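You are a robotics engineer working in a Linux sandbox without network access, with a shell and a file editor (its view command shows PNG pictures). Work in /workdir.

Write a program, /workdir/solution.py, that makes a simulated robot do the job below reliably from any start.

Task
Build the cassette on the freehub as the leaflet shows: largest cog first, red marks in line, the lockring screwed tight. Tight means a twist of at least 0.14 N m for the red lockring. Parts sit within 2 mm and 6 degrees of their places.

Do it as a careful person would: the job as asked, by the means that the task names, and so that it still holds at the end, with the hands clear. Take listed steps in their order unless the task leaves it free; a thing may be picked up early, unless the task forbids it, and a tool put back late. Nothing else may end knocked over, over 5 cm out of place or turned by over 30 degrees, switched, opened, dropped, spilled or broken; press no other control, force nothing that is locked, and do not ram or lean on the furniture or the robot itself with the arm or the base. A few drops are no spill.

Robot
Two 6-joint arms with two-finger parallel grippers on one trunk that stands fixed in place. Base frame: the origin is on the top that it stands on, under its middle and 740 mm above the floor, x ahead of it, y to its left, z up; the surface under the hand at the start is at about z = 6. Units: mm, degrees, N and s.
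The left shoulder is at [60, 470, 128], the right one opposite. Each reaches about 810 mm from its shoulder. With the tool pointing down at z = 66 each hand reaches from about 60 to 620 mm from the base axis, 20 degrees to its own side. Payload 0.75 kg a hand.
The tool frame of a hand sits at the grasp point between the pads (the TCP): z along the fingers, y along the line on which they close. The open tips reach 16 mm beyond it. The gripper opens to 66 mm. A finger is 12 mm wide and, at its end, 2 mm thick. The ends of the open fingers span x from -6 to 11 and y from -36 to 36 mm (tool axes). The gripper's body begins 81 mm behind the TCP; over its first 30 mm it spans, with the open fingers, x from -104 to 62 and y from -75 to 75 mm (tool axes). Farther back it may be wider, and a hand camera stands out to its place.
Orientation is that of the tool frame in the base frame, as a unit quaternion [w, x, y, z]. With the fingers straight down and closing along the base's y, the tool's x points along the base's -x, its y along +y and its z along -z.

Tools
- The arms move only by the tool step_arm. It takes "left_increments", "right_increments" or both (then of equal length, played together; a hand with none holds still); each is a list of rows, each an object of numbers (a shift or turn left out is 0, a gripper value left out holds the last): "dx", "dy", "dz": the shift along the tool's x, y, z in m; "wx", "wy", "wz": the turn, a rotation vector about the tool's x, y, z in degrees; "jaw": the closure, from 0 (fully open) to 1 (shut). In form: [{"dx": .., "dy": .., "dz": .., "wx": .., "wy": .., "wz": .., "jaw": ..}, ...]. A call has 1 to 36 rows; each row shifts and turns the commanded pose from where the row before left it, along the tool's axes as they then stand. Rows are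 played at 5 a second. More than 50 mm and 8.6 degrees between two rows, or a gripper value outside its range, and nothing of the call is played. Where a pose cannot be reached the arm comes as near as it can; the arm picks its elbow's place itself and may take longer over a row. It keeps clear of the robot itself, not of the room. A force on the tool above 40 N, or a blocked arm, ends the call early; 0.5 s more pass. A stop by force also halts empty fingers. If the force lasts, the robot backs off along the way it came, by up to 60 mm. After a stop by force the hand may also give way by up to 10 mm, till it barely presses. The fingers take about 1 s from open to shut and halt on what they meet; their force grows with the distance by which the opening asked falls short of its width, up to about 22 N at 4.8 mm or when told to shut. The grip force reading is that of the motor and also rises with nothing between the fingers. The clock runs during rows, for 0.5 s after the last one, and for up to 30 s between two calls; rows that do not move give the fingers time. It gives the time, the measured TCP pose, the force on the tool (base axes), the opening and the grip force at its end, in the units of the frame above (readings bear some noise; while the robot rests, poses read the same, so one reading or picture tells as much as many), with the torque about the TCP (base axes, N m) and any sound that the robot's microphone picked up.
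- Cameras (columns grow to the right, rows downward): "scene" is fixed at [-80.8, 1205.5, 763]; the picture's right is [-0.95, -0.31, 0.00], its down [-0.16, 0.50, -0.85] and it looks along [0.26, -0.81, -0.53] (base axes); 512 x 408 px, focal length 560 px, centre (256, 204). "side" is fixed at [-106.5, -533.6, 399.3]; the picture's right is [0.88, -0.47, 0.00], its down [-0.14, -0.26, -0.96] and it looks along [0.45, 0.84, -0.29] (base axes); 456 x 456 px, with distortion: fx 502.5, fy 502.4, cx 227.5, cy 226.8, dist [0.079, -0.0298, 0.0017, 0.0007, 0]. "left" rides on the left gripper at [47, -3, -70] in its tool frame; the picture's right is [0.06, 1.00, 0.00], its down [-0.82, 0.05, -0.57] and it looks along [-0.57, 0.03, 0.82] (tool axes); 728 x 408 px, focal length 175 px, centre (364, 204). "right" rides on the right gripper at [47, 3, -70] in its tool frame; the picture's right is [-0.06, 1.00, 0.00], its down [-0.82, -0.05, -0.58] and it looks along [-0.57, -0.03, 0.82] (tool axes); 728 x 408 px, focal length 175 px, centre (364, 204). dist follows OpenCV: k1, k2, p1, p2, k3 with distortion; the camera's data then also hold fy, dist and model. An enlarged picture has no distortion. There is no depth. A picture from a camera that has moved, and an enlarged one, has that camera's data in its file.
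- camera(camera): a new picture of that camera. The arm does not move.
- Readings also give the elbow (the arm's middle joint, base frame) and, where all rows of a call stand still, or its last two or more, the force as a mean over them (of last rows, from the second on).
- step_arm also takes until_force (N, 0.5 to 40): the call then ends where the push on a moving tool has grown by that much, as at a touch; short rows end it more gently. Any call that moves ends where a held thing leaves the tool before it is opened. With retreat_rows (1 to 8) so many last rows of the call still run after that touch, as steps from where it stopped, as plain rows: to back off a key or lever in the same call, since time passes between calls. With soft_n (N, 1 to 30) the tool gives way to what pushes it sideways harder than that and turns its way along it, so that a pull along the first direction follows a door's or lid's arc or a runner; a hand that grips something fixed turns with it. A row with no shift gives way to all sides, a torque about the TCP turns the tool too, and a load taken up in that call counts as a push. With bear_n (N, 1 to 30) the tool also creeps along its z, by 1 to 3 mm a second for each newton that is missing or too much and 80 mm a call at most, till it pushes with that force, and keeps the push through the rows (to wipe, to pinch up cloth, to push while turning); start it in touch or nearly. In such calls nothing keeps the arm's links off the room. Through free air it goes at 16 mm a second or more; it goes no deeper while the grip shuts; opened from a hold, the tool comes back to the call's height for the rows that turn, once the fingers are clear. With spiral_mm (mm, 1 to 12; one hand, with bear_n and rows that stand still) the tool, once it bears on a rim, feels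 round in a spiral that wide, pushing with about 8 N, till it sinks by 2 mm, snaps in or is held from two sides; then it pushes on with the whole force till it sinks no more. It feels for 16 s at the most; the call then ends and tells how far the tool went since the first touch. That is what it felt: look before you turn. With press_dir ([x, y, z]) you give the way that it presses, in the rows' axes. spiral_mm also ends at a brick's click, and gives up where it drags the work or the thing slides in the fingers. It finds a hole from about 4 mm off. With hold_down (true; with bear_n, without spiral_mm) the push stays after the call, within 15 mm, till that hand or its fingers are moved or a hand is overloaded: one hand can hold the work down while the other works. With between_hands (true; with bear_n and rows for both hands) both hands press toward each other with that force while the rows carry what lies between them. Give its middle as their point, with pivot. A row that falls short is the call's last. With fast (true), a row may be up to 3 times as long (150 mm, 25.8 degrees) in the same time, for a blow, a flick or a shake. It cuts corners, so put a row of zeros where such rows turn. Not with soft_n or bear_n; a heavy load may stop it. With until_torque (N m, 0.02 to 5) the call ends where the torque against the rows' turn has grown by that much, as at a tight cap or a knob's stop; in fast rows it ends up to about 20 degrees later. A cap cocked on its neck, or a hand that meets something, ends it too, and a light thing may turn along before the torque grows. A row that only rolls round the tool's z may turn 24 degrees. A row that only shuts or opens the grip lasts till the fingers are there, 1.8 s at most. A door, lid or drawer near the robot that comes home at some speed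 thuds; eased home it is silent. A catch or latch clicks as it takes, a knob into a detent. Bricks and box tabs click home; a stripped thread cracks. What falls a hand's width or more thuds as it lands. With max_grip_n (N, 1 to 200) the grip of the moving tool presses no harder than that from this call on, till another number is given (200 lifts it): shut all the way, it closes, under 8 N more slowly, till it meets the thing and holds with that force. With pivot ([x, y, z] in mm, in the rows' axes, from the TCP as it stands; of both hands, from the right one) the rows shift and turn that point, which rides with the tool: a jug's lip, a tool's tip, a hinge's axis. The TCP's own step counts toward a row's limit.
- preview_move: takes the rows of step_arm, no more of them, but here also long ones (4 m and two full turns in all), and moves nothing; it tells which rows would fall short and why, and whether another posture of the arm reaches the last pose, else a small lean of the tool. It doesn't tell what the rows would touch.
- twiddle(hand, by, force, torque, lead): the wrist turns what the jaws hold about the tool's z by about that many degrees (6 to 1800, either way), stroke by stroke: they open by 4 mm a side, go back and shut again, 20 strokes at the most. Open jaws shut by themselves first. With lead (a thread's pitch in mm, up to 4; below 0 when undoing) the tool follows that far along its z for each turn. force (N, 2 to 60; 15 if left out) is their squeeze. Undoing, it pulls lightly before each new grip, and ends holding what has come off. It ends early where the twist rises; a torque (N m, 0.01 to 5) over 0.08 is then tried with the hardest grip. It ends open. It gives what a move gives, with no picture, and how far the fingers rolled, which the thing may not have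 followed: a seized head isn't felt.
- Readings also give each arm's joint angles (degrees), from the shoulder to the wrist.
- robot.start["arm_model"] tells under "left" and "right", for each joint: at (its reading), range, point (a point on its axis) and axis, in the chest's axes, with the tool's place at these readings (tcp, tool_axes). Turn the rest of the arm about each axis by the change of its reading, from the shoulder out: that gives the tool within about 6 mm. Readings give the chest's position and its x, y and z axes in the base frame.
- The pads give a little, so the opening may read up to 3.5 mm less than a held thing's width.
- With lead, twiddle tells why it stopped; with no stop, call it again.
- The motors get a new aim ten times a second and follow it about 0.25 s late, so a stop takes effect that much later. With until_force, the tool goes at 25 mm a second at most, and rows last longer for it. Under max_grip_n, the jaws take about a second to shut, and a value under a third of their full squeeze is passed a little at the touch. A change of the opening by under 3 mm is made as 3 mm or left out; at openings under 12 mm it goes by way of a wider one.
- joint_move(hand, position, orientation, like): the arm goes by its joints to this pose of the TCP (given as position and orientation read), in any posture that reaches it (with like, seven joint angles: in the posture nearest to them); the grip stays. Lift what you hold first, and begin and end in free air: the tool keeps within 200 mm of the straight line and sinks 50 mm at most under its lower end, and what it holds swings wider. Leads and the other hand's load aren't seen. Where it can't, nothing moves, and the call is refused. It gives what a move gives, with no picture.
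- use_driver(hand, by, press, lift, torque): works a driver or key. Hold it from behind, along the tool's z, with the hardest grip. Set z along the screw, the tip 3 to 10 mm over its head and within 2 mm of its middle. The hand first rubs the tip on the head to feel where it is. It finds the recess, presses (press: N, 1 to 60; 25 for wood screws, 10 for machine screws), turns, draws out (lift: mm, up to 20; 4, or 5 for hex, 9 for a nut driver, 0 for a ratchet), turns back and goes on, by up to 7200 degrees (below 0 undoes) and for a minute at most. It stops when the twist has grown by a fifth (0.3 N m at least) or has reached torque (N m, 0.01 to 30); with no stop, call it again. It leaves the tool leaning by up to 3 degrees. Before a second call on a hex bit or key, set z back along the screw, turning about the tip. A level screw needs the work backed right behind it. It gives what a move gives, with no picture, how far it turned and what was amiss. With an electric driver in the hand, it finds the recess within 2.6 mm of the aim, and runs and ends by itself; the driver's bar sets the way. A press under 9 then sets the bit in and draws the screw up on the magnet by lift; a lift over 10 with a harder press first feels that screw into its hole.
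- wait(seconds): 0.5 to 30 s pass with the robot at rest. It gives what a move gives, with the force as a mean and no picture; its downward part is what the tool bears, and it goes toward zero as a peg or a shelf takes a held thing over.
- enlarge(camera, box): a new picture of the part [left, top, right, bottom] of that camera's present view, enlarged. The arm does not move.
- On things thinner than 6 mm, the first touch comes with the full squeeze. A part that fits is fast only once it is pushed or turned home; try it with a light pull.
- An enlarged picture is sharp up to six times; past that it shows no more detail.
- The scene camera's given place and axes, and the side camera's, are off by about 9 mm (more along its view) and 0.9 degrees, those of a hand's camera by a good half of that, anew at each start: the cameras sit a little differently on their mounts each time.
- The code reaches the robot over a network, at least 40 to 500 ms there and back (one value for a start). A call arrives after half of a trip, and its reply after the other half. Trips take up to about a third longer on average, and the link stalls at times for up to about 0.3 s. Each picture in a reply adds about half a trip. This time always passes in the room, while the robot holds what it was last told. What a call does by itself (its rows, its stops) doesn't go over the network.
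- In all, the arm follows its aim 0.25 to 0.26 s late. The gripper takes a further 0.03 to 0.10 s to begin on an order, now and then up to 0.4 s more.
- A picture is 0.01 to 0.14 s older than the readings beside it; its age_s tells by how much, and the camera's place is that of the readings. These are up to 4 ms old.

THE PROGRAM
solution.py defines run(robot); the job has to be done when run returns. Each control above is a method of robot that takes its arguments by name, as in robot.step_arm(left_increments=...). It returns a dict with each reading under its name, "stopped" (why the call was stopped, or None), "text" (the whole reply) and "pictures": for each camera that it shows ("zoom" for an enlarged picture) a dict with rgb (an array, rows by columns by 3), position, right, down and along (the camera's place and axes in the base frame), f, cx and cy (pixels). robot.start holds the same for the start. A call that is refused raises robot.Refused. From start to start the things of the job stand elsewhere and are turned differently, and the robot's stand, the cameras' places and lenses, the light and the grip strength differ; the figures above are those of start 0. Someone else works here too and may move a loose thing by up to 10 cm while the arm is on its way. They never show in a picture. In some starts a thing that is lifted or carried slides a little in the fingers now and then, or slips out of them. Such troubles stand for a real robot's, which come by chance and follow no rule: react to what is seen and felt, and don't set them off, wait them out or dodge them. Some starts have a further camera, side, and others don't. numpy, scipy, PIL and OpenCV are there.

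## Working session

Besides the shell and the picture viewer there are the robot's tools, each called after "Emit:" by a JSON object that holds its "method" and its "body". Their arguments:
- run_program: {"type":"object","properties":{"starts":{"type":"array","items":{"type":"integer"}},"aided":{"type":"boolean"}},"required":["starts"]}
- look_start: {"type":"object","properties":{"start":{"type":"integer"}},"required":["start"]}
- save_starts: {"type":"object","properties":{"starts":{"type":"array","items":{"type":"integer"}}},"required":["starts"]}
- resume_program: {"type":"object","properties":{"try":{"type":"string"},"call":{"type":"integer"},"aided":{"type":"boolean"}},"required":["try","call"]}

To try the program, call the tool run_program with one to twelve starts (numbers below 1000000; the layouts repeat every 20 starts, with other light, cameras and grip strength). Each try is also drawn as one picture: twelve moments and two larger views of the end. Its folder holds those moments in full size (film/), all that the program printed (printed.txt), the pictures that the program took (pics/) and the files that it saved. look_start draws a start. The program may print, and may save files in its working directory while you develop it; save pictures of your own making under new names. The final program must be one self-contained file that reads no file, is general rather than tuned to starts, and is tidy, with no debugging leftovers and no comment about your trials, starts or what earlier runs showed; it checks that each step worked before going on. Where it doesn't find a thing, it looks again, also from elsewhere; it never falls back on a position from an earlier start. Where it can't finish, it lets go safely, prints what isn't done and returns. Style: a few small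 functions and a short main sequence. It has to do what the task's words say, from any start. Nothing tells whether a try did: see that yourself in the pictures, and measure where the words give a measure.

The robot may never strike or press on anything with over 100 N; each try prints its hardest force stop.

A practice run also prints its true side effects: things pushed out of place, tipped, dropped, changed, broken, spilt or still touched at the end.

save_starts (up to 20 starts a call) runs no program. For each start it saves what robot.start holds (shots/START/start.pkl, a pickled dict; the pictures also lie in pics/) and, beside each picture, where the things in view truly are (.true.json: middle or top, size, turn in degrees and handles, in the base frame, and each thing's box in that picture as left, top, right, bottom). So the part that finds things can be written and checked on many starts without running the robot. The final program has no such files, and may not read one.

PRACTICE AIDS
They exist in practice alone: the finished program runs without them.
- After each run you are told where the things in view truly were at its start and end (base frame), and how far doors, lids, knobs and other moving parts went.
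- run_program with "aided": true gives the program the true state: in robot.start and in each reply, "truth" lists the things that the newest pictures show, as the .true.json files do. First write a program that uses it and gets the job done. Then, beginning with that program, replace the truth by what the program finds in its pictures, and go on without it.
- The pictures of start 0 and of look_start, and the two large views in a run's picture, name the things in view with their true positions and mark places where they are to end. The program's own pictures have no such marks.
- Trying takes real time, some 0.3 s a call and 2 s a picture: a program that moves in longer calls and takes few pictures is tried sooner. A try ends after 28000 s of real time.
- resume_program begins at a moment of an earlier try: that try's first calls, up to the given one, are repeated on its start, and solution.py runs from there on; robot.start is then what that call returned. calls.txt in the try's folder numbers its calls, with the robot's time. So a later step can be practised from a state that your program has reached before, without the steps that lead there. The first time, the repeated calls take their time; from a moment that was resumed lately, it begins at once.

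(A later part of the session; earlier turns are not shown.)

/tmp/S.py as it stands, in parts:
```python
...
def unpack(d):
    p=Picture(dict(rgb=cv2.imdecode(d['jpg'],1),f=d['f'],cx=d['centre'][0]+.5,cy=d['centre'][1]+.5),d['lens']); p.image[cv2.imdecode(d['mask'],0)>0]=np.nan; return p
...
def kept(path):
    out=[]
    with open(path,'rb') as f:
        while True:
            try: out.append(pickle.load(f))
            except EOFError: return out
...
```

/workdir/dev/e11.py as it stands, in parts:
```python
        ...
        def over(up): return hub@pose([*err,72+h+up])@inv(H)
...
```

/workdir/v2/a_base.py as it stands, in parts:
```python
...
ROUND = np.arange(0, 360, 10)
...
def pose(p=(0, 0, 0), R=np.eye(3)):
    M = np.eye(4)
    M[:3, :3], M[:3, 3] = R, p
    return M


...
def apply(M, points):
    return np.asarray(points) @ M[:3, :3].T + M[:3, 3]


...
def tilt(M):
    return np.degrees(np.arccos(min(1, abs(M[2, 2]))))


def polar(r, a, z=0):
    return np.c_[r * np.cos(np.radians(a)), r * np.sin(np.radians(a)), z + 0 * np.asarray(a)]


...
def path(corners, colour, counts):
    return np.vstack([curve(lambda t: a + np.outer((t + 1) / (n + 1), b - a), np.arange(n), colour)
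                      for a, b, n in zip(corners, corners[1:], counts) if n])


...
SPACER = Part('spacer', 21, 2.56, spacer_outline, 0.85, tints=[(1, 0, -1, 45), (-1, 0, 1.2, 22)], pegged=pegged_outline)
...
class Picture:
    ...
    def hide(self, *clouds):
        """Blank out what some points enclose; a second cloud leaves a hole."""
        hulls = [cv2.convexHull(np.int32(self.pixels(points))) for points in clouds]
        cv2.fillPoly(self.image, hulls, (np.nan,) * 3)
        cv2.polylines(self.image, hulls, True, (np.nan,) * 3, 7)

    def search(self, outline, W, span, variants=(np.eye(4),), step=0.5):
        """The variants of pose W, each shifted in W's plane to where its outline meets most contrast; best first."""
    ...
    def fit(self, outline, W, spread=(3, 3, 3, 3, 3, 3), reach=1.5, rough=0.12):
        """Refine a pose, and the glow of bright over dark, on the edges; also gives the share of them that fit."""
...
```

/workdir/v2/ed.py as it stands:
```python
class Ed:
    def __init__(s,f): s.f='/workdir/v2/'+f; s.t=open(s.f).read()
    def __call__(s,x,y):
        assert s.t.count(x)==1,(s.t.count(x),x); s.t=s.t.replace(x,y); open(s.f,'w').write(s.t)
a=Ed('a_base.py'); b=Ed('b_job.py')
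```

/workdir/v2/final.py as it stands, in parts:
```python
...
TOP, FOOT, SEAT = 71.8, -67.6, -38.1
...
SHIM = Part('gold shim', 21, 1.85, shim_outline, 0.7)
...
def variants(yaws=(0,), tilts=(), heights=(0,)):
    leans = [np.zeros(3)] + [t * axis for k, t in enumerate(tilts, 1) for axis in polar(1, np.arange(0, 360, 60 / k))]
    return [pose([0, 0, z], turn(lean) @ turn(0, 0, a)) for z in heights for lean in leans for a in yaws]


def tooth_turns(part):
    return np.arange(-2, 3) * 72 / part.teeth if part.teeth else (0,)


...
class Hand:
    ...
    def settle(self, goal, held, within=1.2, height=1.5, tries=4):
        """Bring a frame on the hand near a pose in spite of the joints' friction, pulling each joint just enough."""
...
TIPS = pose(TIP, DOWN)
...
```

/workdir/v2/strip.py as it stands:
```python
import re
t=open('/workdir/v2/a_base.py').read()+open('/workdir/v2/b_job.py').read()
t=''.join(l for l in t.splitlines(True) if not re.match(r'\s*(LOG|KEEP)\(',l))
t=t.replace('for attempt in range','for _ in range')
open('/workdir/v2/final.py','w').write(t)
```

```bash
cd /workdir; cat v2/dbg.py; grep -n "def inspect" -A32 v2/b_job.py; grep -n "def press" -A26 v2/b_job.py; grep -B1 -A2 -E "SEAT spacer .*\] 0\.(0|1)[0-9]* " runs/0{52,58,61}_start*/log.txt | cut -c1-150
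```

```text
# ---------------- dev only
import pickle, time, sys
np.set_printoptions(precision=2, suppress=True, linewidth=200)
LAST={}; COUNT=[0]; VERB=[0]; CALLS=[0]
def V(M): return offset(M,np.eye(4))
_fit=Picture.fit
def _dfit(self,outline,W,*a,**k):
    W2,q=_fit(self,outline,W,*a,**k); LAST.update(pic=self,outline=outline,W=W2,q=q); return W2,q
Picture.fit=_dfit
_init=Picture.__init__
def _dinit(self,shot,lens): _init(self,shot,lens); self.raw=shot['rgb']
Picture.__init__=_dinit
def overlay(pic,outline,W,im=None):
    if im is None:
        im=pic.raw[...,::-1].copy(); m=np.isnan(pic.image[...,0]); im[m]=(im[m]*.7+[40,0,0]).astype('u1')
    e=outline(apply(inv(W),pic.lens[:3,3])); u,n,at,seen,found,glow=pic.edges(e,W,2)
    for (x,y),g,s in zip(u,found&(abs(at)<1),seen):
        if s and 0<=x<im.shape[1]-1 and 0<=y<im.shape[0]-1: cv2.circle(im,(int(round(x)),int(round(y))),1,(0,255,0) if g else (255,0,255),-1)
    return im
_locate=Picture.locate
def _dlocate(self,part,*a,**k):
    W,q=_locate(self,part,*a,**k); LAST.update(pic=self,outline=part.outline,W=W,q=q); return W,q
Picture.locate=_dlocate
def snap(name):
    COUNT[0]+=1; cv2.imwrite(f'{COUNT[0]:03d}_{name}.jpg',overlay(LAST['pic'],LAST['outline'],LAST['W']))
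def side(robot,name,X,half=60,cam='side'):
    if cam not in robot.start['pictures']: cam='scene'
    w=robot.start['pictures'][cam]; p=Picture(w,lens_pose(w)); u=p.pixels(np.array(X,float)); h=half*w['f']/norm(p.lens[:3,3]-X); H,W=w['rgb'].shape[:2]
    r=robot.enlarge(camera=cam,box=[int(v) for v in (max(0,u[0]-h),max(0,u[1]-h),min(W,u[0]+h),min(H,u[1]+h))])
    COUNT[0]+=1; cv2.imwrite(f'{COUNT[0]:03d}_{name}.jpg',r['pictures']['zoom']['rgb'][...,::-1])
    return r
_note=Hand.note
def _dnote(self,reply):
    self.reply=reply; CALLS[0]+=1
    if reply.get('stopped'): LOG('   STOP',self.side,reply['stopped'],reply[self.side+'_position'])
    r=_note(self,reply)
    if hasattr(self,'aim'):
        with open('trace.pkl','ab') as f: pickle.dump((self.side,reply['time'],self.aim,self.read,self.joints,self.force,self.gap,self.jacobian(),sys._getframe(2).f_code.co_name),f)
    return r
Hand.note=_dnote
def txt(r): return [l for l in r['text'].split('\n') if not l.startswith(('left','right','chest','time'))]
def state(h,tag):
    r=h.reply; s=h.side
    print(tag,'t',r['time'],'p',h.read[:3,3],'lag',offset(h.read,h.aim),'F',r[s+'_wrist_force'],'gap',h.gap,r[s+'_finger_force'],txt(r))
def pack(pic): return dict(jpg=cv2.imencode('.png',pic.raw)[1],mask=cv2.imencode('.png',np.isnan(pic.image[...,0]).astype('u1'))[1],f=pic.f,centre=pic.centre,lens=pic.lens)
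def unpack(d):
    p=Picture(dict(rgb=cv2.imdecode(d['jpg'],1),f=d['f'],cx=d['centre'][0]+.5,cy=d['centre'][1]+.5),d['lens']); p.image[cv2.imdecode(d['mask'],0)>0]=np.nan; return p
def keep(tag,pic,**kw):
    with open('kept.pkl','ab') as f: pickle.dump(dict(tag=tag,pic=pic and pack(pic),**kw),f)
def kept(path):
    out=[]
    with open(path,'rb') as f:
        while True:
            try: out.append(pickle.load(f))
            except EOFError: return out
_snap=snap
def LOG(*a,snap=None):
    if snap: _snap(snap)
    with open('log.txt','a') as f: print(*a,f'#{COUNT[0]}' if snap else '',file=f)
KEEP=keep
PARTS=[99]
395:def inspect(hand, bench, part):
396-    """Look at the freehub. Gives whether the part is seated, and else the pose in which it hangs on it, if it does."""
397-    pic, bench.hub, share = see_hub(hand, bench.hub)
398-    hub, top = bench.hub, bench.top + part.height
399-    KEEP('seat', pic, part=part.name, hub=hub, top=top)
400-    LOG('  hub', V(hub), round(share, 2))
401-    if part is LOCKRING:
402-        W, share = pic.locate(part, hub, 12, (6, 12, 18), range(4, 15, 2), 0.7)
403-        LOG('  LOCK', V(inv(hub) @ W), round(share, 2), snap='lock')
404-        miss = offset(W, hub)
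405-        return share > 0.55 and norm(miss[:2]) < 2.5 and miss[2] < 8.5 and tilt(W) < 5, W if share > 0.55 else None
406-    whole, home = pic.image.copy(), hub @ pose([0, 0, top])
407-    pic.hide(apply(hub, np.vstack([polar(17.3, ROUND), polar(17.3, ROUND, top)])))
408-    W = pic.search(part.outline, home, 0, variants(tooth_turns(part)))[0]
409-    W, share = pic.fit(part.outline, W, (0.4, 0.4, 1.5, 1, 1, 3 if part.teeth else 0.1), 1)
410-    LOG('  SEAT', part.name, V(inv(home) @ W), round(share, 2), snap='seat')
411-    if share > (0.4 if part.teeth else 0.2) and abs(W[2, 3] - home[2, 3]) < 1.5 and tilt(W) < 2:
412-        return True, W
413-    pic.image = whole
414-    W, share = pic.locate(part, hub, 3, (9, 18), np.arange(2, top - 1, -3), 0.7)
415-    if share < 0.65:
416-        steep = pic.locate(part, hub, 15, (15, 30, 45), (1, -5, -11), 1)
417-        W, share = max((W, share), steep, key=lambda found: found[1])
418-    LOG('  HUNG', V(inv(hub) @ W), round(share, 2), snap='hung')
419-    return False, W if share > 0.45 else None
420-
421-
422-def slope_frame(hub, W):
423-    """A level frame on the freehub's top whose y runs up or down the slope of a pose, and the way uphill."""
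424-    way = bearing(W[2, :2] @ W[:2, :2].T if tilt(W) > 2 else (hub - W)[:2, 3])
425-    return pose(hub[:3, 3], turn(0, 0, way % 180 - 90)), polar(1, [way])[0]
426-
427-
440:def press(hand, bench, part, W):
441-    """Level a part that hangs askew with two fingertips, drawing it toward its high side and turning it into line."""
442-    hub, (frame, uphill) = bench.hub, slope_frame(bench.hub, W)
443-    twist = np.clip(1.3 * bearing((inv(W) @ hub)[:3, 0]), -20, 20) * bool(part.teeth)
444-    W = W if part.teeth else moved(frame, [0, 0, np.clip((W - hub)[2, 3], bench.top, -4)])
445-    off = apart(hub, W) + bool(part.teeth)
446-    over = lambda z, aside, turned=0: pose(W[:3, 3] + aside * uphill + [0, 0, z], turn(0, 0, turned) @ frame[:3, :3])
447-    above = max(28, hub[2, 3] - W[2, 3] + 10)
448-    hand.jaws(np.clip(2 * part.radius - 16, 38, 46))
449-    hand.go(over(above + 8, 0) @ inv(TIPS))
450-    hand.settle(over(14, 0), TIPS, 1.5, 2)
451-    if part.teeth:
452-        seen, share = hand.see(part, W, 6)
453-        W = moved(W, seen[:3, 3] - W[:3, 3]) if share > 0.5 else W
454-    lowest = max(-3, hub[2, 3] + bench.top + part.height - W[2, 3])
455-    for z, aside, turned in ((7, -1, 0), (1.5, 0, 0), (0, off + 0.5, 0), (lowest, off, twist)):
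456-        hand.settle(over(z, aside, turned), TIPS, 1, 1, 3)
457-        LOG('  press', round(z, 1), offset(over(z, aside, turned), hand.tool @ TIPS)[:3], hand.force)
458-    hand.go(over(above, 0) @ inv(TIPS))
459-
460-
461-def stroke(hand, twists):
462-    """Turn the wrist on, pressing lightly, until the lockring resists; gives how far, and whether it did."""
463-    start = hand.joints[-1]
464-    for angle, step in [(24, 3)] + 6 * [(42, 9)]:
465-        if not 1 < hand.force[2] < 7:
466-            hand.push([0, 0, np.clip((hand.force[2] - 4) / 1.5, -4, 4)])
runs/052_start61/log.txt-  hub [307.09 171.23  74.05   0.     0.     0.87] 0.83 
runs/052_start61/log.txt:  SEAT spacer [-0.03  0.17 -0.38  0.05 -0.06 -0.  ] 0.14 #122
runs/052_start61/log.txt-  HUNG [ -1.84   0.7   -1.58  -2.53 -10.58   0.49] 0.85 #123
runs/052_start61/log.txt-  spread [-0.43 -0.97 -1.65] [-2.6  1.9  2.5] 
--
runs/052_start65/log.txt-  hub [313.14 217.25  70.19  -0.     0.    -2.07] 0.8 
runs/052_start65/log.txt:  SEAT spacer [ 0.05 -0.01  0.13 -0.    0.02  0.  ] 0.0 #49
runs/052_start65/log.txt-  HUNG [ -4.26   1.22  -9.71 -17.96 -29.18  -0.29] 0.47 #50
runs/052_start65/log.txt-  spread [ 3.01 -2.17 -1.32] [-2.8  2.1  1.3] 
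--
runs/052_start65/log.txt-  hub [313.45 217.08  70.14   0.     0.    -1.97] 0.85 
runs/052_start65/log.txt:  SEAT spacer [ 0.05 -0.    0.16  0.    0.02 -0.  ] 0.0 #51
runs/052_start65/log.txt-  HUNG [ -4.22   1.25  -9.85 -18.   -29.61  -0.21] 0.49 #52
runs/052_start65/log.txt-  spread [-0.39 -0.2  -0.87] [-7.4  7.7 -2.6] 
--
runs/052_start69/log.txt-  hub [304.31 210.53  72.5    0.    -0.     1.72] 0.88 
runs/052_start69/log.txt:  SEAT spacer [ 0.05 -0.03  0.13  0.04  0.03 -0.  ] 0.08 #29
runs/052_start69/log.txt-  HUNG [  0.93   0.23  -5.03  -1.43 -11.85  -0.23] 0.87 #30
runs/052_start69/log.txt-  spread [-0.26 -0.22 -0.59] [ 8.9 -6.7  0.2] 
--
runs/058_start76/log.txt-  hub [308.71 217.03  71.99   0.    -0.     1.88] 0.85 
runs/058_start76/log.txt:  SEAT spacer [-0.   -0.04 -0.09 -0.01  0.    0.  ] 0.01 #21
runs/058_start76/log.txt-  HUNG [ -0.43   0.48  -4.5   -4.82 -19.55   0.86] 0.78 #22
runs/058_start76/log.txt-  spread [ 0.26  0.17 -1.02] [-8.   6.2 -2.7] 
--
runs/061_start81/log.txt-  hub [307.08 171.29  73.55   0.     0.     0.85] 0.86 
runs/061_start81/log.txt:  SEAT spacer [ 0.01 -0.01 -0.22  0.08  0.05 -0.  ] 0.07 #120
runs/061_start81/log.txt-  HUNG [-1.77 -3.95 -1.14  9.15 -6.54  0.37] 0.92 #121
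runs/061_start81/log.txt-  spread [-0.19 -0.35 -1.05] [-3.1  4.1 -4.7] 
--
runs/061_start89/log.txt-  hub [304.45 210.71  72.47   0.    -0.     1.84] 0.82 
runs/061_start89/log.txt:  SEAT spacer [ 0.05  0.01  0.15  0.    0.02 -0.  ] 0.0 #36
runs/061_start89/log.txt-  HUNG [  2.1    0.07 -31.06   0.12   1.12   0.07] 0.48 #37
runs/061_start89/log.txt-  spread [-0.48 -1.44  0.86] [ 1.6 -1.   4.2] 
```

```bash
cd /workdir; cat v2/a_base.py v2/b_job.py v2/dbg.py > /tmp/S.py; cat > /tmp/seat_t.py <<'EOF'
import sys; sys.path.insert(0,'/tmp')
import S, glob, numpy as np
from S import *
from multiprocessing import Pool
def test(pic,hub,top,span,reach):
    home=hub@pose([0,0,top])
    W=pic.search(SPACER.outline,home,span)[0]
    W,share=pic.fit(SPACER.outline,W,(0.4,0.4,1.5,1,1,0.1),reach)
    return share*(abs(W[2,3]-home[2,3])<1.5 and tilt(W)<2)
def one(path):
    out=[]
    for i,k in enumerate(kept(path)):
        if k['tag']!='seat' or k['part'] in('lockring','gold shim','11-tooth cog'): continue
        pos=k['part']=='spacer'; top=k['top']+(0 if pos else 2.56)
        pic=unpack(k['pic']); hub=k['hub']
        pic.hide(apply(hub, np.vstack([polar(17.3, ROUND), polar(17.3, ROUND, top)])))
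        out.append((path[5:16],i,pos,[round(test(pic,hub,top,*a),2) for a in((0,1),(0.5,1),(1,1),(0,1.6))]))
    return out
if __name__=='__main__':
    with Pool(4) as p: R=sum(p.map(one,sorted(glob.glob('runs/061_start*/kept.pkl')+glob.glob('runs/058_start*/kept.pkl')+glob.glob('runs/052_start*/kept.pkl'))),[])
    P=np.array([r[3] for r in R if r[2]]); N=np.array([r[3] for r in R if not r[2]])
    print(len(P),len(N))
    for j in range(4): print(j,np.sort(P[:,j])[:12],np.sort(N[:,j])[-8:])
    for r in R:
        if r[2] and min(r[3])<0.22 or not r[2] and max(r[3])>0.17: print(r)
EOF
nproc; time python /tmp/seat_t.py
```

```text
2
247 300
0 [0.   0.   0.   0.01 0.07 0.08 0.14 0.24 0.25 0.25 0.25 0.25] [0.1  0.1  0.1  0.11 0.11 0.11 0.14 0.15]
1 [0.   0.04 0.1  0.11 0.17 0.24 0.28 0.29 0.29 0.29 0.29 0.29] [0.1  0.11 0.11 0.11 0.12 0.25 0.25 0.28]
2 [0.   0.04 0.1  0.1  0.24 0.25 0.28 0.29 0.29 0.29 0.29 0.29] [0.17 0.17 0.17 0.22 0.24 0.24 0.25 0.25]
3 [0.01 0.06 0.12 0.14 0.24 0.25 0.25 0.25 0.26 0.26 0.26 0.26] [0.08 0.1  0.1  0.1  0.11 0.12 0.14 0.14]
('052_start61', 103, True, [np.float64(0.14), np.float64(0.17), np.float64(0.25), np.float64(0.14)])
('052_start65', 40, True, [np.float64(0.0), np.float64(0.32), np.float64(0.5), np.float64(0.29)])
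('052_start65', 41, True, [np.float64(0.0), np.float64(0.35), np.float64(0.42), np.float64(0.29)])
('052_start69', 20, True, [np.float64(0.08), np.float64(0.1), np.float64(0.1), np.float64(0.12)])
('058_start74', 48, False, [np.float64(0.07), np.float64(0.25), np.float64(0.24), np.float64(0.07)])
('058_start76', 17, True, [np.float64(0.01), np.float64(0.04), np.float64(0.04), np.float64(0.01)])
('058_start78', 43, False, [np.float64(0.07), np.float64(0.12), np.float64(0.24), np.float64(0.04)])
('061_start81', 16, True, [np.float64(0.51), np.float64(0.0), np.float64(0.0), np.float64(0.5)])
('061_start81', 105, True, [np.float64(0.07), np.float64(0.11), np.float64(0.1), np.float64(0.06)])
('061_start83', 41, False, [np.float64(0.07), np.float64(0.1), np.float64(0.25), np.float64(0.06)])
('061_start88', 58, False, [np.float64(0.04), np.float64(0.25), np.float64(0.22), np.float64(0.07)])
('061_start88', 59, False, [np.float64(0.07), np.float64(0.28), np.float64(0.25), np.float64(0.07)])
('061_start89', 31, True, [np.float64(0.0), np.float64(0.38), np.float64(0.38), np.float64(0.29)])
real	0m27.821s
user	0m50.756s
sys	0m1.290s
```

```bash
cd /workdir/v2; cp a_base.py a_base_v13.py; cp b_job.py b_job_v13.py; python - <<'EOF'
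from ed import *
b("""    W = pic.search(part.outline, home, 0, variants(tooth_turns(part)))[0]
    W, share = pic.fit(part.outline, W, (0.4, 0.4, 1.5, 1, 1, 3 if part.teeth else 0.1), 1)
""","""    turned, reach, least = (3, 1, 0.4) if part.teeth else (0.1, 1.6, 0.2)
    W = pic.search(part.outline, home, 0, variants(tooth_turns(part)))[0]
    W, share = pic.fit(part.outline, W, (0.4, 0.4, 1.5, 1, 1, turned), reach)
""")
b("if share > (0.4 if part.teeth else 0.2) and abs","if share > least and abs")
b("""        hand.settle(over(z, aside, turned), TIPS, 1, 1, 3)
""","""        if (hand.tool @ TIPS - W)[2, 3] < 20:
            hand.settle(over(z, aside, turned), TIPS, 1, 1, 3)
""")
EOF
cd ..; cat v2/a_base.py v2/b_job.py v2/dbg.py > /tmp/S.py; cat > /tmp/shim_t.py <<'EOF'
import sys; sys.path.insert(0,'/tmp')
import S, glob, numpy as np
from S import *
out=[]
for path in sorted(glob.glob('runs/061_start*/kept.pkl')+glob.glob('runs/058_start*/kept.pkl')+glob.glob('runs/052_start*/kept.pkl')):
    for i,k in enumerate(kept(path)):
        if k['tag']!='seat' or k['part']!='gold shim': continue
        pic=unpack(k['pic']); hub=k['hub']; top=k['top']; home=hub@pose([0,0,top])
        pic.hide(apply(hub, np.vstack([polar(17.3, ROUND), polar(17.3, ROUND, top)])))
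        r=[]
        for reach in (1,1.6):
            W,share=pic.fit(SHIM.outline,home,(0.4,0.4,1.5,1,1,0.1),reach); r+=[round(share,2),round((W-home)[2,3],1)]
        out.append(r)
print(np.array(out).T)
EOF
python /tmp/shim_t.py; grep -h "  press 7" runs/0{52,58,61}_start*/log.txt | sed -E 's/[][]/ /g' | awk '{print $5}' | sort -n | head -5; python v2/strip.py; cp v2/final.py solution.py; python -c "import ast;ast.parse(open('solution.py').read())"; grep -nE "LOG|KEEP|snap|#.*(start|trial|run )" solution.py
```

```text
[[ 0.68  0.54  0.7   0.68  0.68  0.7   0.7   0.68  0.68  0.52  0.64  0.7   0.68  0.62  0.52  0.7   0.7   0.7   0.61  0.12  0.7   0.7   0.57  0.5   0.5   0.7   0.55  0.7   0.68  0.7   0.7 ]
 [-1.   -0.3  -0.9  -1.2  -0.7  -0.9  -0.4  -0.9  -0.8  -0.3  -0.7  -0.5  -0.5  -0.9   0.4  -1.3  -0.9  -1.2  -0.2   0.4  -1.2  -1.   -0.5  -0.1  -0.1  -0.9  -0.1  -0.8  -0.5  -1.1  -0.7 ]
 [ 0.68  0.54  0.7   0.68  0.7   0.7   0.7   0.68  0.68  0.54  0.66  0.68  0.52  0.68  0.52  0.7   0.7   0.7   0.62  0.09  0.7   0.7   0.59  0.46  0.7   0.7   0.55  0.7   0.62  0.7   0.7 ]
 [-1.   -0.2  -1.   -1.2  -0.6  -0.9  -0.5  -0.9  -0.8  -0.3  -0.7  -0.5  -0.1  -1.    0.4  -1.3  -0.9  -1.2  -0.2   0.4  -1.1  -1.   -0.5  -0.   -0.6  -0.8  -0.1  -0.7  -0.3  -1.1  -0.7 ]]
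-23.87
-1.59
-1.19
-0.98
-0.9
```

```bash
cd /workdir; python - <<'EOF'
import re,glob,numpy as np,collections
D=collections.defaultdict(list)
for p in glob.glob('runs/0[456]*_start*/log.txt'):
    if int(p[5:8])<45: continue
    for l in open(p):
        m=re.match(r'  SEAT (.*?) \[(.*?)\] ([\d.]+)',l)
        if m:
            v=np.array(m[2].split(),float); q=float(m[3])
            if q>(0.55 if 'cog' in m[1] else 0.22): D[m[1]].append([v[2],np.hypot(v[3],v[4]),q])
for k,v in D.items():
    v=np.array(v); print(k,len(v),'z',np.percentile(v[:,0],[0,5,50,95,100]).round(2),'tilt',np.percentile(v[:,1],[50,95,100]).round(2),'q',np.percentile(v[:,2],[0,5,50]).round(2))
EOF
```

```text
gold shim 60 z [-1.26 -1.23 -0.6   0.11  0.38] tilt [0.16 0.36 0.37] q [0.39 0.52 0.68]
19-tooth cog 60 z [-0.06  0.03  0.16  0.29  0.34] tilt [0.21 0.32 0.37] q [0.97 0.97 0.99]
spacer 472 z [-1.44 -0.75  0.38  1.05  1.34] tilt [0.23 0.56 0.9 ] q [0.24 0.28 0.32]
18-tooth cog 60 z [-0.46 -0.3  -0.14  0.04  0.1 ] tilt [0.13 0.21 0.3 ] q [0.77 0.81 0.84]
17-tooth cog 59 z [-0.49 -0.38 -0.16  0.11  0.21] tilt [0.23 0.34 0.42] q [0.74 0.75 0.81]
16-tooth cog 59 z [-0.52 -0.41 -0.19  0.04  0.14] tilt [0.27 0.4  0.46] q [0.7  0.73 0.78]
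15-tooth cog 59 z [-0.45 -0.39 -0.09  0.16  0.24] tilt [0.29 0.38 0.41] q [0.64 0.67 0.76]
14-tooth cog 59 z [-0.52 -0.32 -0.13  0.16  0.43] tilt [0.33 0.48 0.55] q [0.61 0.65 0.71]
13-tooth cog 58 z [-0.66 -0.54 -0.15  0.11  0.22] tilt [0.31 0.58 0.66] q [0.6  0.63 0.69]
12-tooth cog 55 z [-0.61 -0.44 -0.2   0.07  0.41] tilt [0.37 0.58 0.62] q [0.58 0.58 0.66]
11-tooth cog 57 z [-0.4  -0.27 -0.04  0.23  0.36] tilt [0.28 0.5  0.74] q [0.59 0.65 0.74]
```

```bash
cd /workdir/v2; python - <<'EOF'
from ed import *
b("if share > least and abs(W[2, 3] - home[2, 3]) < 1.5 and","if share > least and abs(W[2, 3] - home[2, 3]) < reach + 0.5 and")
EOF
cd ..; sed -i 's/<1.5 and tilt/<reach+0.5 and tilt/; s/((0,1),(0.5,1),(1,1),(0,1.6))/((0,1),(0,1.3),(0,1.6),(0,2))/' /tmp/seat_t.py; python /tmp/seat_t.py | head -5; python v2/strip.py; cp v2/final.py solution.py
```

```text
247 300
0 [0.   0.   0.   0.01 0.07 0.08 0.14 0.24 0.25 0.25 0.25 0.25] [0.1  0.1  0.1  0.11 0.11 0.11 0.14 0.15]
1 [0.01 0.07 0.11 0.14 0.25 0.25 0.25 0.26 0.26 0.26 0.26 0.26] [0.1  0.1  0.1  0.11 0.11 0.11 0.14 0.14]
2 [0.01 0.06 0.12 0.14 0.24 0.25 0.25 0.25 0.26 0.26 0.26 0.26] [0.08 0.1  0.1  0.1  0.11 0.12 0.14 0.14]
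3 [0.01 0.06 0.1  0.14 0.24 0.25 0.25 0.25 0.25 0.25 0.25 0.26] [0.1  0.11 0.11 0.12 0.14 0.14 0.26 0.28]
```

Emit:
{"method": "run_program", "body": {"starts": [90,91,92,93,94,95,96,97,98,99]}}

```text
start 90: the program ran to its end; ended at 2691 s after 1634 calls; force stops 0; side effects: none; picture: runs/062_start90/film.png
truly, at the start (base frame, mm): gold base shim middle [295.0, 30.0, 21.0], turned -90.0 degrees; nineteen-tooth cog middle [245.0, 355.0, 21.0], turned -98.0 degrees; black cog spacer middle [225.0, 100.0, 21.0], turned -90.0 degrees; eighteen-tooth cog middle [454.0, 146.0, 21.0], turned -96.0 degrees; black cog spacer middle [225.0, 30.0, 21.0], turned -90.0 degrees; seventeen-tooth cog middle [350.0, 465.0, 21.0], turned -84.0 degrees; black cog spacer middle [225.0, -40.0, 21.0], turned -90.0 degrees; sixteen-tooth cog middle [455.0, 355.0, 21.0], turned -94.0 degrees; black cog spacer middle [295.0, 100.0, 21.0], turned -90.0 degrees; fifteen-tooth cog middle [455.0, 45.0, 21.0], turned -87.0 degrees; black cog spacer middle [295.0, -40.0, 21.0], turned -90.0 degrees; fourteen-tooth cog middle [455.0, 465.0, 21.0], turned -97.0 degrees; black cog spacer middle [365.0, 100.0, 21.0], turned -90.0 degrees; thirteen-tooth cog middle [245.0, 465.0, 21.0], turned -90.0 degrees; black cog spacer middle [365.0, 30.0, 21.0], turned -90.0 degrees; twelve-tooth cog middle [350.0, 355.0, 21.0], turned -83.0 degrees
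truly, at the end (base frame, mm): gold base shim middle [310.0, 215.0, 35.0], turned -115.0 degrees; nineteen-tooth cog middle [310.0, 215.0, 37.0], turned -90.0 degrees; black cog spacer middle [310.0, 215.0, 39.0], turned -92.0 degrees; eighteen-tooth cog middle [310.0, 215.0, 41.0], turned -89.0 degrees; black cog spacer middle [310.0, 215.0, 43.0], turned -91.0 degrees; seventeen-tooth cog middle [310.0, 215.0, 45.0], turned -90.0 degrees; black cog spacer middle [311.0, 215.0, 47.0], turned -92.0 degrees; sixteen-tooth cog middle [310.0, 215.0, 49.0], turned -90.0 degrees; black cog spacer middle [310.0, 215.0, 51.0], turned -86.0 degrees; fifteen-tooth cog middle [310.0, 215.0, 53.0], turned -90.0 degrees; black cog spacer middle [310.0, 215.0, 55.0], turned -77.0 degrees; fourteen-tooth cog middle [310.0, 215.0, 57.0], turned -90.0 degrees; black cog spacer middle [310.0, 215.0, 59.0], turned -51.0 degrees; thirteen-tooth cog middle [310.0, 215.0, 61.0], turned -90.0 degrees; black cog spacer middle [310.0, 215.0, 63.0], turned -90.0 degrees; twelve-tooth cog middle [310.0, 215.0, 66.0], turned -90.0 degrees

start 91: the program ran to its end; ended at 2678 s after 1446 calls; force stops 0; side effects: none; picture: runs/062_start91/film.png
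truly, at the start (base frame, mm): gold base shim middle [295.0, 30.0, 21.0], turned -90.0 degrees; nineteen-tooth cog middle [245.0, 355.0, 21.0], turned -98.0 degrees; black cog spacer middle [225.0, 100.0, 21.0], turned -90.0 degrees; eighteen-tooth cog middle [455.0, 145.0, 21.0], turned -91.0 degrees; black cog spacer middle [225.0, 30.0, 21.0], turned -90.0 degrees; seventeen-tooth cog middle [350.0, 465.0, 21.0], turned -84.0 degrees; black cog spacer middle [225.0, -40.0, 21.0], turned -90.0 degrees; sixteen-tooth cog middle [455.0, 355.0, 21.0], turned -94.0 degrees; black cog spacer middle [295.0, 100.0, 21.0], turned -90.0 degrees; fifteen-tooth cog middle [455.0, 45.0, 21.0], turned -87.0 degrees; black cog spacer middle [295.0, -40.0, 21.0], turned -90.0 degrees; fourteen-tooth cog middle [455.0, 465.0, 21.0], turned -97.0 degrees; black cog spacer middle [365.0, 100.0, 21.0], turned -90.0 degrees; thirteen-tooth cog middle [245.0, 465.0, 21.0], turned -90.0 degrees; black cog spacer middle [365.0, 30.0, 21.0], turned -90.0 degrees; twelve-tooth cog middle [350.0, 355.0, 21.0], turned -83.0 degrees
truly, at the end (base frame, mm): gold base shim middle [310.0, 215.0, 35.0], turned -90.0 degrees; nineteen-tooth cog middle [310.0, 215.0, 37.0], turned -90.0 degrees; black cog spacer middle [310.0, 215.0, 39.0], turned -97.0 degrees; eighteen-tooth cog middle [310.0, 215.0, 41.0], turned -91.0 degrees; black cog spacer middle [310.0, 215.0, 43.0], turned -101.0 degrees; seventeen-tooth cog middle [310.0, 215.0, 45.0], turned -90.0 degrees; black cog spacer middle [310.0, 215.0, 47.0], turned -105.0 degrees; sixteen-tooth cog middle [310.0, 215.0, 49.0], turned -89.0 degrees; black cog spacer middle [310.0, 215.0, 51.0], turned -90.0 degrees; fifteen-tooth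 cog middle [310.0, 215.0, 53.0], turned -89.0 degrees; black cog spacer middle [310.0, 215.0, 55.0], turned -74.0 degrees; fourteen-tooth cog middle [310.0, 215.0, 57.0], turned -90.0 degrees; black cog spacer middle [310.0, 215.0, 59.0], turned -90.0 degrees; thirteen-tooth cog middle [310.0, 215.0, 61.0], turned -90.0 degrees; black cog spacer middle [310.0, 215.0, 63.0], turned -91.0 degrees; twelve-tooth cog middle [310.0, 215.0, 66.0], turned -90.0 degrees

start 92: the program ran to its end; ended at 1879 s after 1357 calls; force stops 0; side effects: none; picture: runs/062_start92/film.png
truly, at the start (base frame, mm): gold base shim middle [295.0, 30.0, 21.0], turned -90.0 degrees; nineteen-tooth cog middle [245.0, 355.0, 21.0], turned -98.0 degrees; black cog spacer middle [225.0, 100.0, 21.0], turned -90.0 degrees; eighteen-tooth cog middle [455.0, 145.0, 21.0], turned -91.0 degrees; black cog spacer middle [225.0, 30.0, 21.0], turned -90.0 degrees; seventeen-tooth cog middle [350.0, 465.0, 21.0], turned -84.0 degrees; black cog spacer middle [225.0, -40.0, 21.0], turned -90.0 degrees; sixteen-tooth cog middle [455.0, 355.0, 21.0], turned -94.0 degrees; black cog spacer middle [295.0, 100.0, 21.0], turned -90.0 degrees; fifteen-tooth cog middle [455.0, 45.0, 21.0], turned -87.0 degrees; black cog spacer middle [295.0, -40.0, 21.0], turned -90.0 degrees; fourteen-tooth cog middle [455.0, 465.0, 21.0], turned -97.0 degrees; black cog spacer middle [365.0, 100.0, 21.0], turned -90.0 degrees; thirteen-tooth cog middle [245.0, 465.0, 21.0], turned -90.0 degrees; black cog spacer middle [365.0, 30.0, 21.0], turned -90.0 degrees; twelve-tooth cog middle [350.0, 355.0, 21.0], turned -83.0 degrees
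truly, at the end (base frame, mm): gold base shim middle [310.0, 215.0, 35.0], turned -89.0 degrees; nineteen-tooth cog middle [310.0, 215.0, 37.0], turned -90.0 degrees; black cog spacer middle [310.0, 215.0, 39.0], turned -98.0 degrees; eighteen-tooth cog middle [310.0, 215.0, 41.0], turned -90.0 degrees; black cog spacer middle [310.0, 215.0, 43.0], turned -95.0 degrees; seventeen-tooth cog middle [310.0, 215.0, 45.0], turned -90.0 degrees; black cog spacer middle [311.0, 215.0, 47.0], turned -92.0 degrees; sixteen-tooth cog middle [310.0, 215.0, 49.0], turned -90.0 degrees; black cog spacer middle [310.0, 215.0, 51.0], turned -95.0 degrees; fifteen-tooth cog middle [310.0, 215.0, 53.0], turned -90.0 degrees; black cog spacer middle [310.0, 215.0, 55.0], turned -79.0 degrees; fourteen-tooth cog middle [310.0, 215.0, 57.0], turned -91.0 degrees; black cog spacer middle [310.0, 215.0, 59.0], turned -94.0 degrees; thirteen-tooth cog middle [310.0, 215.0, 61.0], turned -90.0 degrees; black cog spacer middle [310.0, 215.0, 63.0], turned -91.0 degrees; twelve-tooth cog middle [310.0, 215.0, 66.0], turned -91.0 degrees

start 93: the program ran to its end; ended at 2432 s after 1428 calls; force stops 0; side effects: none; picture: runs/062_start93/film.png
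truly, at the start (base frame, mm): gold base shim middle [245.0, 30.0, 21.0], turned -90.0 degrees; nineteen-tooth cog middle [195.0, 355.0, 21.0], turned -98.0 degrees; black cog spacer middle [175.0, 100.0, 21.0], turned -90.0 degrees; eighteen-tooth cog middle [405.0, 146.0, 21.0], turned -83.0 degrees; black cog spacer middle [175.0, 30.0, 21.0], turned -90.0 degrees; seventeen-tooth cog middle [300.0, 465.0, 21.0], turned -84.0 degrees; black cog spacer middle [175.0, -40.0, 21.0], turned -90.0 degrees; sixteen-tooth cog middle [405.0, 355.0, 21.0], turned -94.0 degrees; black cog spacer middle [245.0, 100.0, 21.0], turned -90.0 degrees; fifteen-tooth cog middle [405.0, 45.0, 21.0], turned -87.0 degrees; black cog spacer middle [245.0, -40.0, 21.0], turned -90.0 degrees; fourteen-tooth cog middle [405.0, 465.0, 21.0], turned -97.0 degrees; black cog spacer middle [315.0, 100.0, 21.0], turned -90.0 degrees; thirteen-tooth cog middle [195.0, 465.0, 21.0], turned -90.0 degrees; black cog spacer middle [315.0, 30.0, 21.0], turned -90.0 degrees; twelve-tooth cog middle [300.0, 355.0, 21.0], turned -83.0 degrees
truly, at the end (base frame, mm): gold base shim middle [260.0, 215.0, 35.0], turned -94.0 degrees; nineteen-tooth cog middle [260.0, 215.0, 37.0], turned -90.0 degrees; black cog spacer middle [261.0, 215.0, 39.0], turned -93.0 degrees; eighteen-tooth cog middle [260.0, 215.0, 41.0], turned -90.0 degrees; black cog spacer middle [261.0, 215.0, 43.0], turned -95.0 degrees; seventeen-tooth cog middle [260.0, 215.0, 45.0], turned -90.0 degrees; black cog spacer middle [260.0, 215.0, 47.0], turned -94.0 degrees; sixteen-tooth cog middle [260.0, 215.0, 49.0], turned -91.0 degrees; black cog spacer middle [260.0, 215.0, 51.0], turned -101.0 degrees; fifteen-tooth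 cog middle [260.0, 215.0, 53.0], turned -90.0 degrees; black cog spacer middle [260.0, 215.0, 55.0], turned -90.0 degrees; fourteen-tooth cog middle [260.0, 215.0, 57.0], turned -89.0 degrees; black cog spacer middle [260.0, 215.0, 59.0], turned -93.0 degrees; thirteen-tooth cog middle [260.0, 215.0, 61.0], turned -90.0 degrees; black cog spacer middle [260.0, 215.0, 63.0], turned -91.0 degrees; twelve-tooth cog middle [260.0, 215.0, 66.0], turned -91.0 degrees

start 94: the program ran to its end; ended at 2097 s after 1469 calls; force stops 0; side effects: none; picture: runs/062_start94/film.png
truly, at the start (base frame, mm): gold base shim middle [295.0, 30.0, 21.0], turned -90.0 degrees; nineteen-tooth cog middle [245.0, 355.0, 21.0], turned -98.0 degrees; black cog spacer middle [225.0, 100.0, 21.0], turned -90.0 degrees; eighteen-tooth cog middle [455.0, 145.0, 21.0], turned -91.0 degrees; black cog spacer middle [225.0, 30.0, 21.0], turned -90.0 degrees; seventeen-tooth cog middle [350.0, 465.0, 21.0], turned -84.0 degrees; black cog spacer middle [225.0, -40.0, 21.0], turned -90.0 degrees; sixteen-tooth cog middle [455.0, 355.0, 21.0], turned -94.0 degrees; black cog spacer middle [295.0, 100.0, 21.0], turned -90.0 degrees; fifteen-tooth cog middle [455.0, 45.0, 21.0], turned -87.0 degrees; black cog spacer middle [295.0, -40.0, 21.0], turned -90.0 degrees; fourteen-tooth cog middle [455.0, 465.0, 21.0], turned -97.0 degrees; black cog spacer middle [365.0, 100.0, 21.0], turned -90.0 degrees; thirteen-tooth cog middle [245.0, 465.0, 21.0], turned -90.0 degrees; black cog spacer middle [365.0, 30.0, 21.0], turned -90.0 degrees; twelve-tooth cog middle [350.0, 355.0, 21.0], turned -83.0 degrees
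truly, at the end (base frame, mm): gold base shim middle [310.0, 215.0, 35.0], turned -95.0 degrees; nineteen-tooth cog middle [310.0, 215.0, 37.0], turned -90.0 degrees; black cog spacer middle [310.0, 215.0, 39.0], turned -96.0 degrees; eighteen-tooth cog middle [310.0, 215.0, 41.0], turned -90.0 degrees; black cog spacer middle [311.0, 215.0, 43.0], turned -92.0 degrees; seventeen-tooth cog middle [310.0, 215.0, 45.0], turned -91.0 degrees; black cog spacer middle [310.0, 215.0, 47.0], turned -91.0 degrees; sixteen-tooth cog middle [310.0, 215.0, 49.0], turned -90.0 degrees; black cog spacer middle [310.0, 215.0, 51.0], turned -99.0 degrees; fifteen-tooth cog middle [310.0, 215.0, 53.0], turned -90.0 degrees; black cog spacer middle [310.0, 215.0, 55.0], turned -75.0 degrees; fourteen-tooth cog middle [310.0, 215.0, 57.0], turned -90.0 degrees; black cog spacer middle [311.0, 215.0, 59.0], turned -92.0 degrees; thirteen-tooth cog middle [310.0, 215.0, 61.0], turned -90.0 degrees; black cog spacer middle [310.0, 215.0, 63.0], turned -90.0 degrees; twelve-tooth cog middle [310.0, 215.0, 66.0], turned -89.0 degrees

start 95: the program ran to its end; ended at 2094 s after 1546 calls; force stops 0; side effects: none; picture: runs/062_start95/film.png
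truly, at the start (base frame, mm): gold base shim middle [295.0, 30.0, 21.0], turned -90.0 degrees; nineteen-tooth cog middle [245.0, 355.0, 21.0], turned -98.0 degrees; black cog spacer middle [225.0, 100.0, 21.0], turned -90.0 degrees; eighteen-tooth cog middle [455.0, 145.0, 21.0], turned -91.0 degrees; black cog spacer middle [225.0, 30.0, 21.0], turned -90.0 degrees; seventeen-tooth cog middle [350.0, 465.0, 21.0], turned -84.0 degrees; black cog spacer middle [225.0, -40.0, 21.0], turned -90.0 degrees; sixteen-tooth cog middle [455.0, 355.0, 21.0], turned -94.0 degrees; black cog spacer middle [295.0, 100.0, 21.0], turned -90.0 degrees; fifteen-tooth cog middle [455.0, 45.0, 21.0], turned -87.0 degrees; black cog spacer middle [295.0, -40.0, 21.0], turned -90.0 degrees; fourteen-tooth cog middle [455.0, 465.0, 21.0], turned -97.0 degrees; black cog spacer middle [365.0, 100.0, 21.0], turned -90.0 degrees; thirteen-tooth cog middle [245.0, 465.0, 21.0], turned -90.0 degrees; black cog spacer middle [365.0, 30.0, 21.0], turned -90.0 degrees; twelve-tooth cog middle [350.0, 355.0, 21.0], turned -83.0 degrees
truly, at the end (base frame, mm): gold base shim middle [310.0, 215.0, 35.0], turned -73.0 degrees; nineteen-tooth cog middle [310.0, 215.0, 37.0], turned -90.0 degrees; black cog spacer middle [311.0, 215.0, 39.0], turned -92.0 degrees; eighteen-tooth cog middle [310.0, 215.0, 41.0], turned -90.0 degrees; black cog spacer middle [310.0, 215.0, 43.0], turned -96.0 degrees; seventeen-tooth cog middle [310.0, 215.0, 45.0], turned -89.0 degrees; black cog spacer middle [310.0, 215.0, 47.0], turned -93.0 degrees; sixteen-tooth cog middle [310.0, 215.0, 49.0], turned -90.0 degrees; black cog spacer middle [310.0, 215.0, 51.0], turned -92.0 degrees; fifteen-tooth cog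 middle [310.0, 215.0, 53.0], turned -90.0 degrees; black cog spacer middle [310.0, 215.0, 55.0], turned -92.0 degrees; fourteen-tooth cog middle [310.0, 215.0, 57.0], turned -91.0 degrees; black cog spacer middle [310.0, 215.0, 59.0], turned -91.0 degrees; thirteen-tooth cog middle [310.0, 215.0, 61.0], turned -91.0 degrees; black cog spacer middle [310.0, 215.0, 63.0], turned -89.0 degrees; twelve-tooth cog middle [310.0, 215.0, 66.0], turned -90.0 degrees

start 96: the program ran to its end; ended at 1985 s after 1465 calls; force stops 0; side effects: none; picture: runs/062_start96/film.png
truly, at the start (base frame, mm): gold base shim middle [295.0, 30.0, 21.0], turned -90.0 degrees; nineteen-tooth cog middle [245.0, 355.0, 21.0], turned -98.0 degrees; black cog spacer middle [225.0, 100.0, 21.0], turned -90.0 degrees; eighteen-tooth cog middle [455.0, 145.0, 21.0], turned -91.0 degrees; black cog spacer middle [225.0, 30.0, 21.0], turned -90.0 degrees; seventeen-tooth cog middle [350.0, 465.0, 21.0], turned -84.0 degrees; black cog spacer middle [225.0, -40.0, 21.0], turned -90.0 degrees; sixteen-tooth cog middle [455.0, 355.0, 21.0], turned -94.0 degrees; black cog spacer middle [295.0, 100.0, 21.0], turned -90.0 degrees; fifteen-tooth cog middle [455.0, 45.0, 21.0], turned -87.0 degrees; black cog spacer middle [295.0, -40.0, 21.0], turned -90.0 degrees; fourteen-tooth cog middle [455.0, 465.0, 21.0], turned -97.0 degrees; black cog spacer middle [365.0, 100.0, 21.0], turned -90.0 degrees; thirteen-tooth cog middle [245.0, 466.0, 21.0], turned -91.0 degrees; black cog spacer middle [365.0, 30.0, 21.0], turned -90.0 degrees; twelve-tooth cog middle [350.0, 355.0, 21.0], turned -83.0 degrees
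truly, at the end (base frame, mm): gold base shim middle [310.0, 215.0, 35.0], turned -94.0 degrees; nineteen-tooth cog middle [310.0, 215.0, 37.0], turned -90.0 degrees; black cog spacer middle [310.0, 215.0, 39.0], turned -96.0 degrees; eighteen-tooth cog middle [310.0, 215.0, 41.0], turned -90.0 degrees; black cog spacer middle [310.0, 215.0, 43.0], turned -108.0 degrees; seventeen-tooth cog middle [310.0, 215.0, 45.0], turned -90.0 degrees; black cog spacer middle [310.0, 215.0, 47.0], turned -95.0 degrees; sixteen-tooth cog middle [310.0, 215.0, 49.0], turned -90.0 degrees; black cog spacer middle [310.0, 215.0, 51.0], turned -91.0 degrees; fifteen-tooth cog middle [310.0, 215.0, 53.0], turned -90.0 degrees; black cog spacer middle [310.0, 215.0, 55.0], turned -76.0 degrees; fourteen-tooth cog middle [310.0, 215.0, 57.0], turned -90.0 degrees; black cog spacer middle [310.0, 215.0, 59.0], turned -90.0 degrees; thirteen-tooth cog middle [310.0, 215.0, 61.0], turned -90.0 degrees; black cog spacer middle [310.0, 215.0, 63.0], turned -90.0 degrees; twelve-tooth cog middle [310.0, 215.0, 66.0], turned -90.0 degrees

start 97: the program ran to its end; ended at 2442 s after 1628 calls; force stops 0; side effects: none; picture: runs/062_start97/film.png
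truly, at the start (base frame, mm): gold base shim middle [295.0, 30.0, 21.0], turned -90.0 degrees; nineteen-tooth cog middle [245.0, 355.0, 21.0], turned -98.0 degrees; black cog spacer middle [225.0, 100.0, 21.0], turned -90.0 degrees; eighteen-tooth cog middle [455.0, 145.0, 21.0], turned -91.0 degrees; black cog spacer middle [225.0, 30.0, 21.0], turned -90.0 degrees; seventeen-tooth cog middle [350.0, 465.0, 21.0], turned -84.0 degrees; black cog spacer middle [225.0, -40.0, 21.0], turned -90.0 degrees; sixteen-tooth cog middle [455.0, 355.0, 21.0], turned -94.0 degrees; black cog spacer middle [295.0, 100.0, 21.0], turned -90.0 degrees; fifteen-tooth cog middle [455.0, 45.0, 21.0], turned -87.0 degrees; black cog spacer middle [295.0, -40.0, 21.0], turned -90.0 degrees; fourteen-tooth cog middle [455.0, 465.0, 21.0], turned -97.0 degrees; black cog spacer middle [365.0, 100.0, 21.0], turned -90.0 degrees; thirteen-tooth cog middle [245.0, 465.0, 21.0], turned -90.0 degrees; black cog spacer middle [365.0, 30.0, 21.0], turned -90.0 degrees; twelve-tooth cog middle [350.0, 355.0, 21.0], turned -83.0 degrees
truly, at the end (base frame, mm): gold base shim middle [310.0, 215.0, 35.0], turned -91.0 degrees; nineteen-tooth cog middle [310.0, 215.0, 37.0], turned -90.0 degrees; black cog spacer middle [310.0, 215.0, 39.0], turned -95.0 degrees; eighteen-tooth cog middle [310.0, 215.0, 41.0], turned -91.0 degrees; black cog spacer middle [310.0, 215.0, 43.0], turned -97.0 degrees; seventeen-tooth cog middle [310.0, 215.0, 45.0], turned -90.0 degrees; black cog spacer middle [310.0, 215.0, 47.0], turned -95.0 degrees; sixteen-tooth cog middle [310.0, 215.0, 49.0], turned -90.0 degrees; black cog spacer middle [310.0, 215.0, 51.0], turned -92.0 degrees; fifteen-tooth cog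 middle [310.0, 215.0, 53.0], turned -89.0 degrees; black cog spacer middle [310.0, 215.0, 55.0], turned -80.0 degrees; fourteen-tooth cog middle [310.0, 215.0, 57.0], turned -90.0 degrees; black cog spacer middle [310.0, 215.0, 59.0], turned -92.0 degrees; thirteen-tooth cog middle [310.0, 215.0, 61.0], turned -90.0 degrees; black cog spacer middle [310.0, 215.0, 63.0], turned -92.0 degrees; twelve-tooth cog middle [310.0, 215.0, 66.0], turned -90.0 degrees

start 98: the program ran to its end; ended at 2021 s after 1438 calls; force stops 0; side effects: none; picture: runs/062_start98/film.png
truly, at the start (base frame, mm): gold base shim middle [295.0, 30.0, 21.0], turned -90.0 degrees; nineteen-tooth cog middle [245.0, 355.0, 21.0], turned -98.0 degrees; black cog spacer middle [225.0, 100.0, 21.0], turned -90.0 degrees; eighteen-tooth cog middle [455.0, 145.0, 21.0], turned -91.0 degrees; black cog spacer middle [225.0, 30.0, 21.0], turned -90.0 degrees; seventeen-tooth cog middle [350.0, 465.0, 21.0], turned -84.0 degrees; black cog spacer middle [225.0, -40.0, 21.0], turned -90.0 degrees; sixteen-tooth cog middle [455.0, 355.0, 21.0], turned -94.0 degrees; black cog spacer middle [295.0, 100.0, 21.0], turned -90.0 degrees; fifteen-tooth cog middle [455.0, 45.0, 21.0], turned -87.0 degrees; black cog spacer middle [295.0, -40.0, 21.0], turned -90.0 degrees; fourteen-tooth cog middle [455.0, 465.0, 21.0], turned -97.0 degrees; black cog spacer middle [365.0, 100.0, 21.0], turned -90.0 degrees; thirteen-tooth cog middle [245.0, 465.0, 21.0], turned -90.0 degrees; black cog spacer middle [365.0, 30.0, 21.0], turned -90.0 degrees; twelve-tooth cog middle [350.0, 355.0, 21.0], turned -83.0 degrees
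truly, at the end (base frame, mm): gold base shim middle [310.0, 215.0, 35.0], turned -99.0 degrees; nineteen-tooth cog middle [310.0, 215.0, 37.0], turned -90.0 degrees; black cog spacer middle [310.0, 215.0, 39.0], turned -97.0 degrees; eighteen-tooth cog middle [310.0, 215.0, 41.0], turned -89.0 degrees; black cog spacer middle [310.0, 215.0, 43.0], turned -93.0 degrees; seventeen-tooth cog middle [310.0, 215.0, 45.0], turned -90.0 degrees; black cog spacer middle [310.0, 215.0, 47.0], turned -97.0 degrees; sixteen-tooth cog middle [310.0, 215.0, 49.0], turned -90.0 degrees; black cog spacer middle [310.0, 215.0, 51.0], turned -91.0 degrees; fifteen-tooth cog middle [310.0, 215.0, 53.0], turned -89.0 degrees; black cog spacer middle [310.0, 215.0, 55.0], turned -72.0 degrees; fourteen-tooth cog middle [310.0, 215.0, 57.0], turned -90.0 degrees; black cog spacer middle [310.0, 215.0, 59.0], turned -92.0 degrees; thirteen-tooth cog middle [310.0, 215.0, 61.0], turned -90.0 degrees; black cog spacer middle [310.0, 215.0, 63.0], turned -90.0 degrees; twelve-tooth cog middle [310.0, 215.0, 66.0], turned -90.0 degrees

start 99: the program ran to its end; ended at 3332 s after 1761 calls; force stops 0; side effects: none; picture: runs/062_start99/film.png
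truly, at the start (base frame, mm): gold base shim middle [295.0, 30.0, 21.0], turned -90.0 degrees; nineteen-tooth cog middle [245.0, 355.0, 21.0], turned -98.0 degrees; black cog spacer middle [225.0, 100.0, 21.0], turned -90.0 degrees; eighteen-tooth cog middle [455.0, 145.0, 21.0], turned -91.0 degrees; black cog spacer middle [225.0, 30.0, 21.0], turned -90.0 degrees; seventeen-tooth cog middle [350.0, 465.0, 21.0], turned -84.0 degrees; black cog spacer middle [225.0, -40.0, 21.0], turned -90.0 degrees; sixteen-tooth cog middle [455.0, 355.0, 21.0], turned -94.0 degrees; black cog spacer middle [295.0, 100.0, 21.0], turned -90.0 degrees; fifteen-tooth cog middle [455.0, 45.0, 21.0], turned -87.0 degrees; black cog spacer middle [295.0, -40.0, 21.0], turned -90.0 degrees; fourteen-tooth cog middle [455.0, 465.0, 21.0], turned -97.0 degrees; black cog spacer middle [365.0, 100.0, 21.0], turned -90.0 degrees; thirteen-tooth cog middle [245.0, 465.0, 21.0], turned -90.0 degrees; black cog spacer middle [365.0, 30.0, 21.0], turned -90.0 degrees; twelve-tooth cog middle [350.0, 355.0, 21.0], turned -83.0 degrees
truly, at the end (base frame, mm): gold base shim middle [311.0, 215.0, 35.0], turned -96.0 degrees; nineteen-tooth cog middle [310.0, 215.0, 37.0], turned -90.0 degrees; black cog spacer middle [310.0, 215.0, 39.0], turned -97.0 degrees; eighteen-tooth cog middle [310.0, 215.0, 41.0], turned -90.0 degrees; black cog spacer middle [310.0, 215.0, 43.0], turned -104.0 degrees; seventeen-tooth cog middle [310.0, 215.0, 45.0], turned -90.0 degrees; black cog spacer middle [310.0, 215.0, 47.0], turned -92.0 degrees; sixteen-tooth cog middle [310.0, 215.0, 49.0], turned -90.0 degrees; black cog spacer middle [310.0, 215.0, 51.0], turned -91.0 degrees; fifteen-tooth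 cog middle [310.0, 215.0, 53.0], turned -90.0 degrees; black cog spacer middle [310.0, 215.0, 55.0], turned -73.0 degrees; fourteen-tooth cog middle [310.0, 215.0, 57.0], turned -90.0 degrees; black cog spacer middle [310.0, 215.0, 59.0], turned -90.0 degrees; thirteen-tooth cog middle [310.0, 215.0, 61.0], turned -90.0 degrees; black cog spacer middle [310.0, 215.0, 63.0], turned -90.0 degrees; twelve-tooth cog middle [310.0, 215.0, 66.0], turned -90.0 degrees
```

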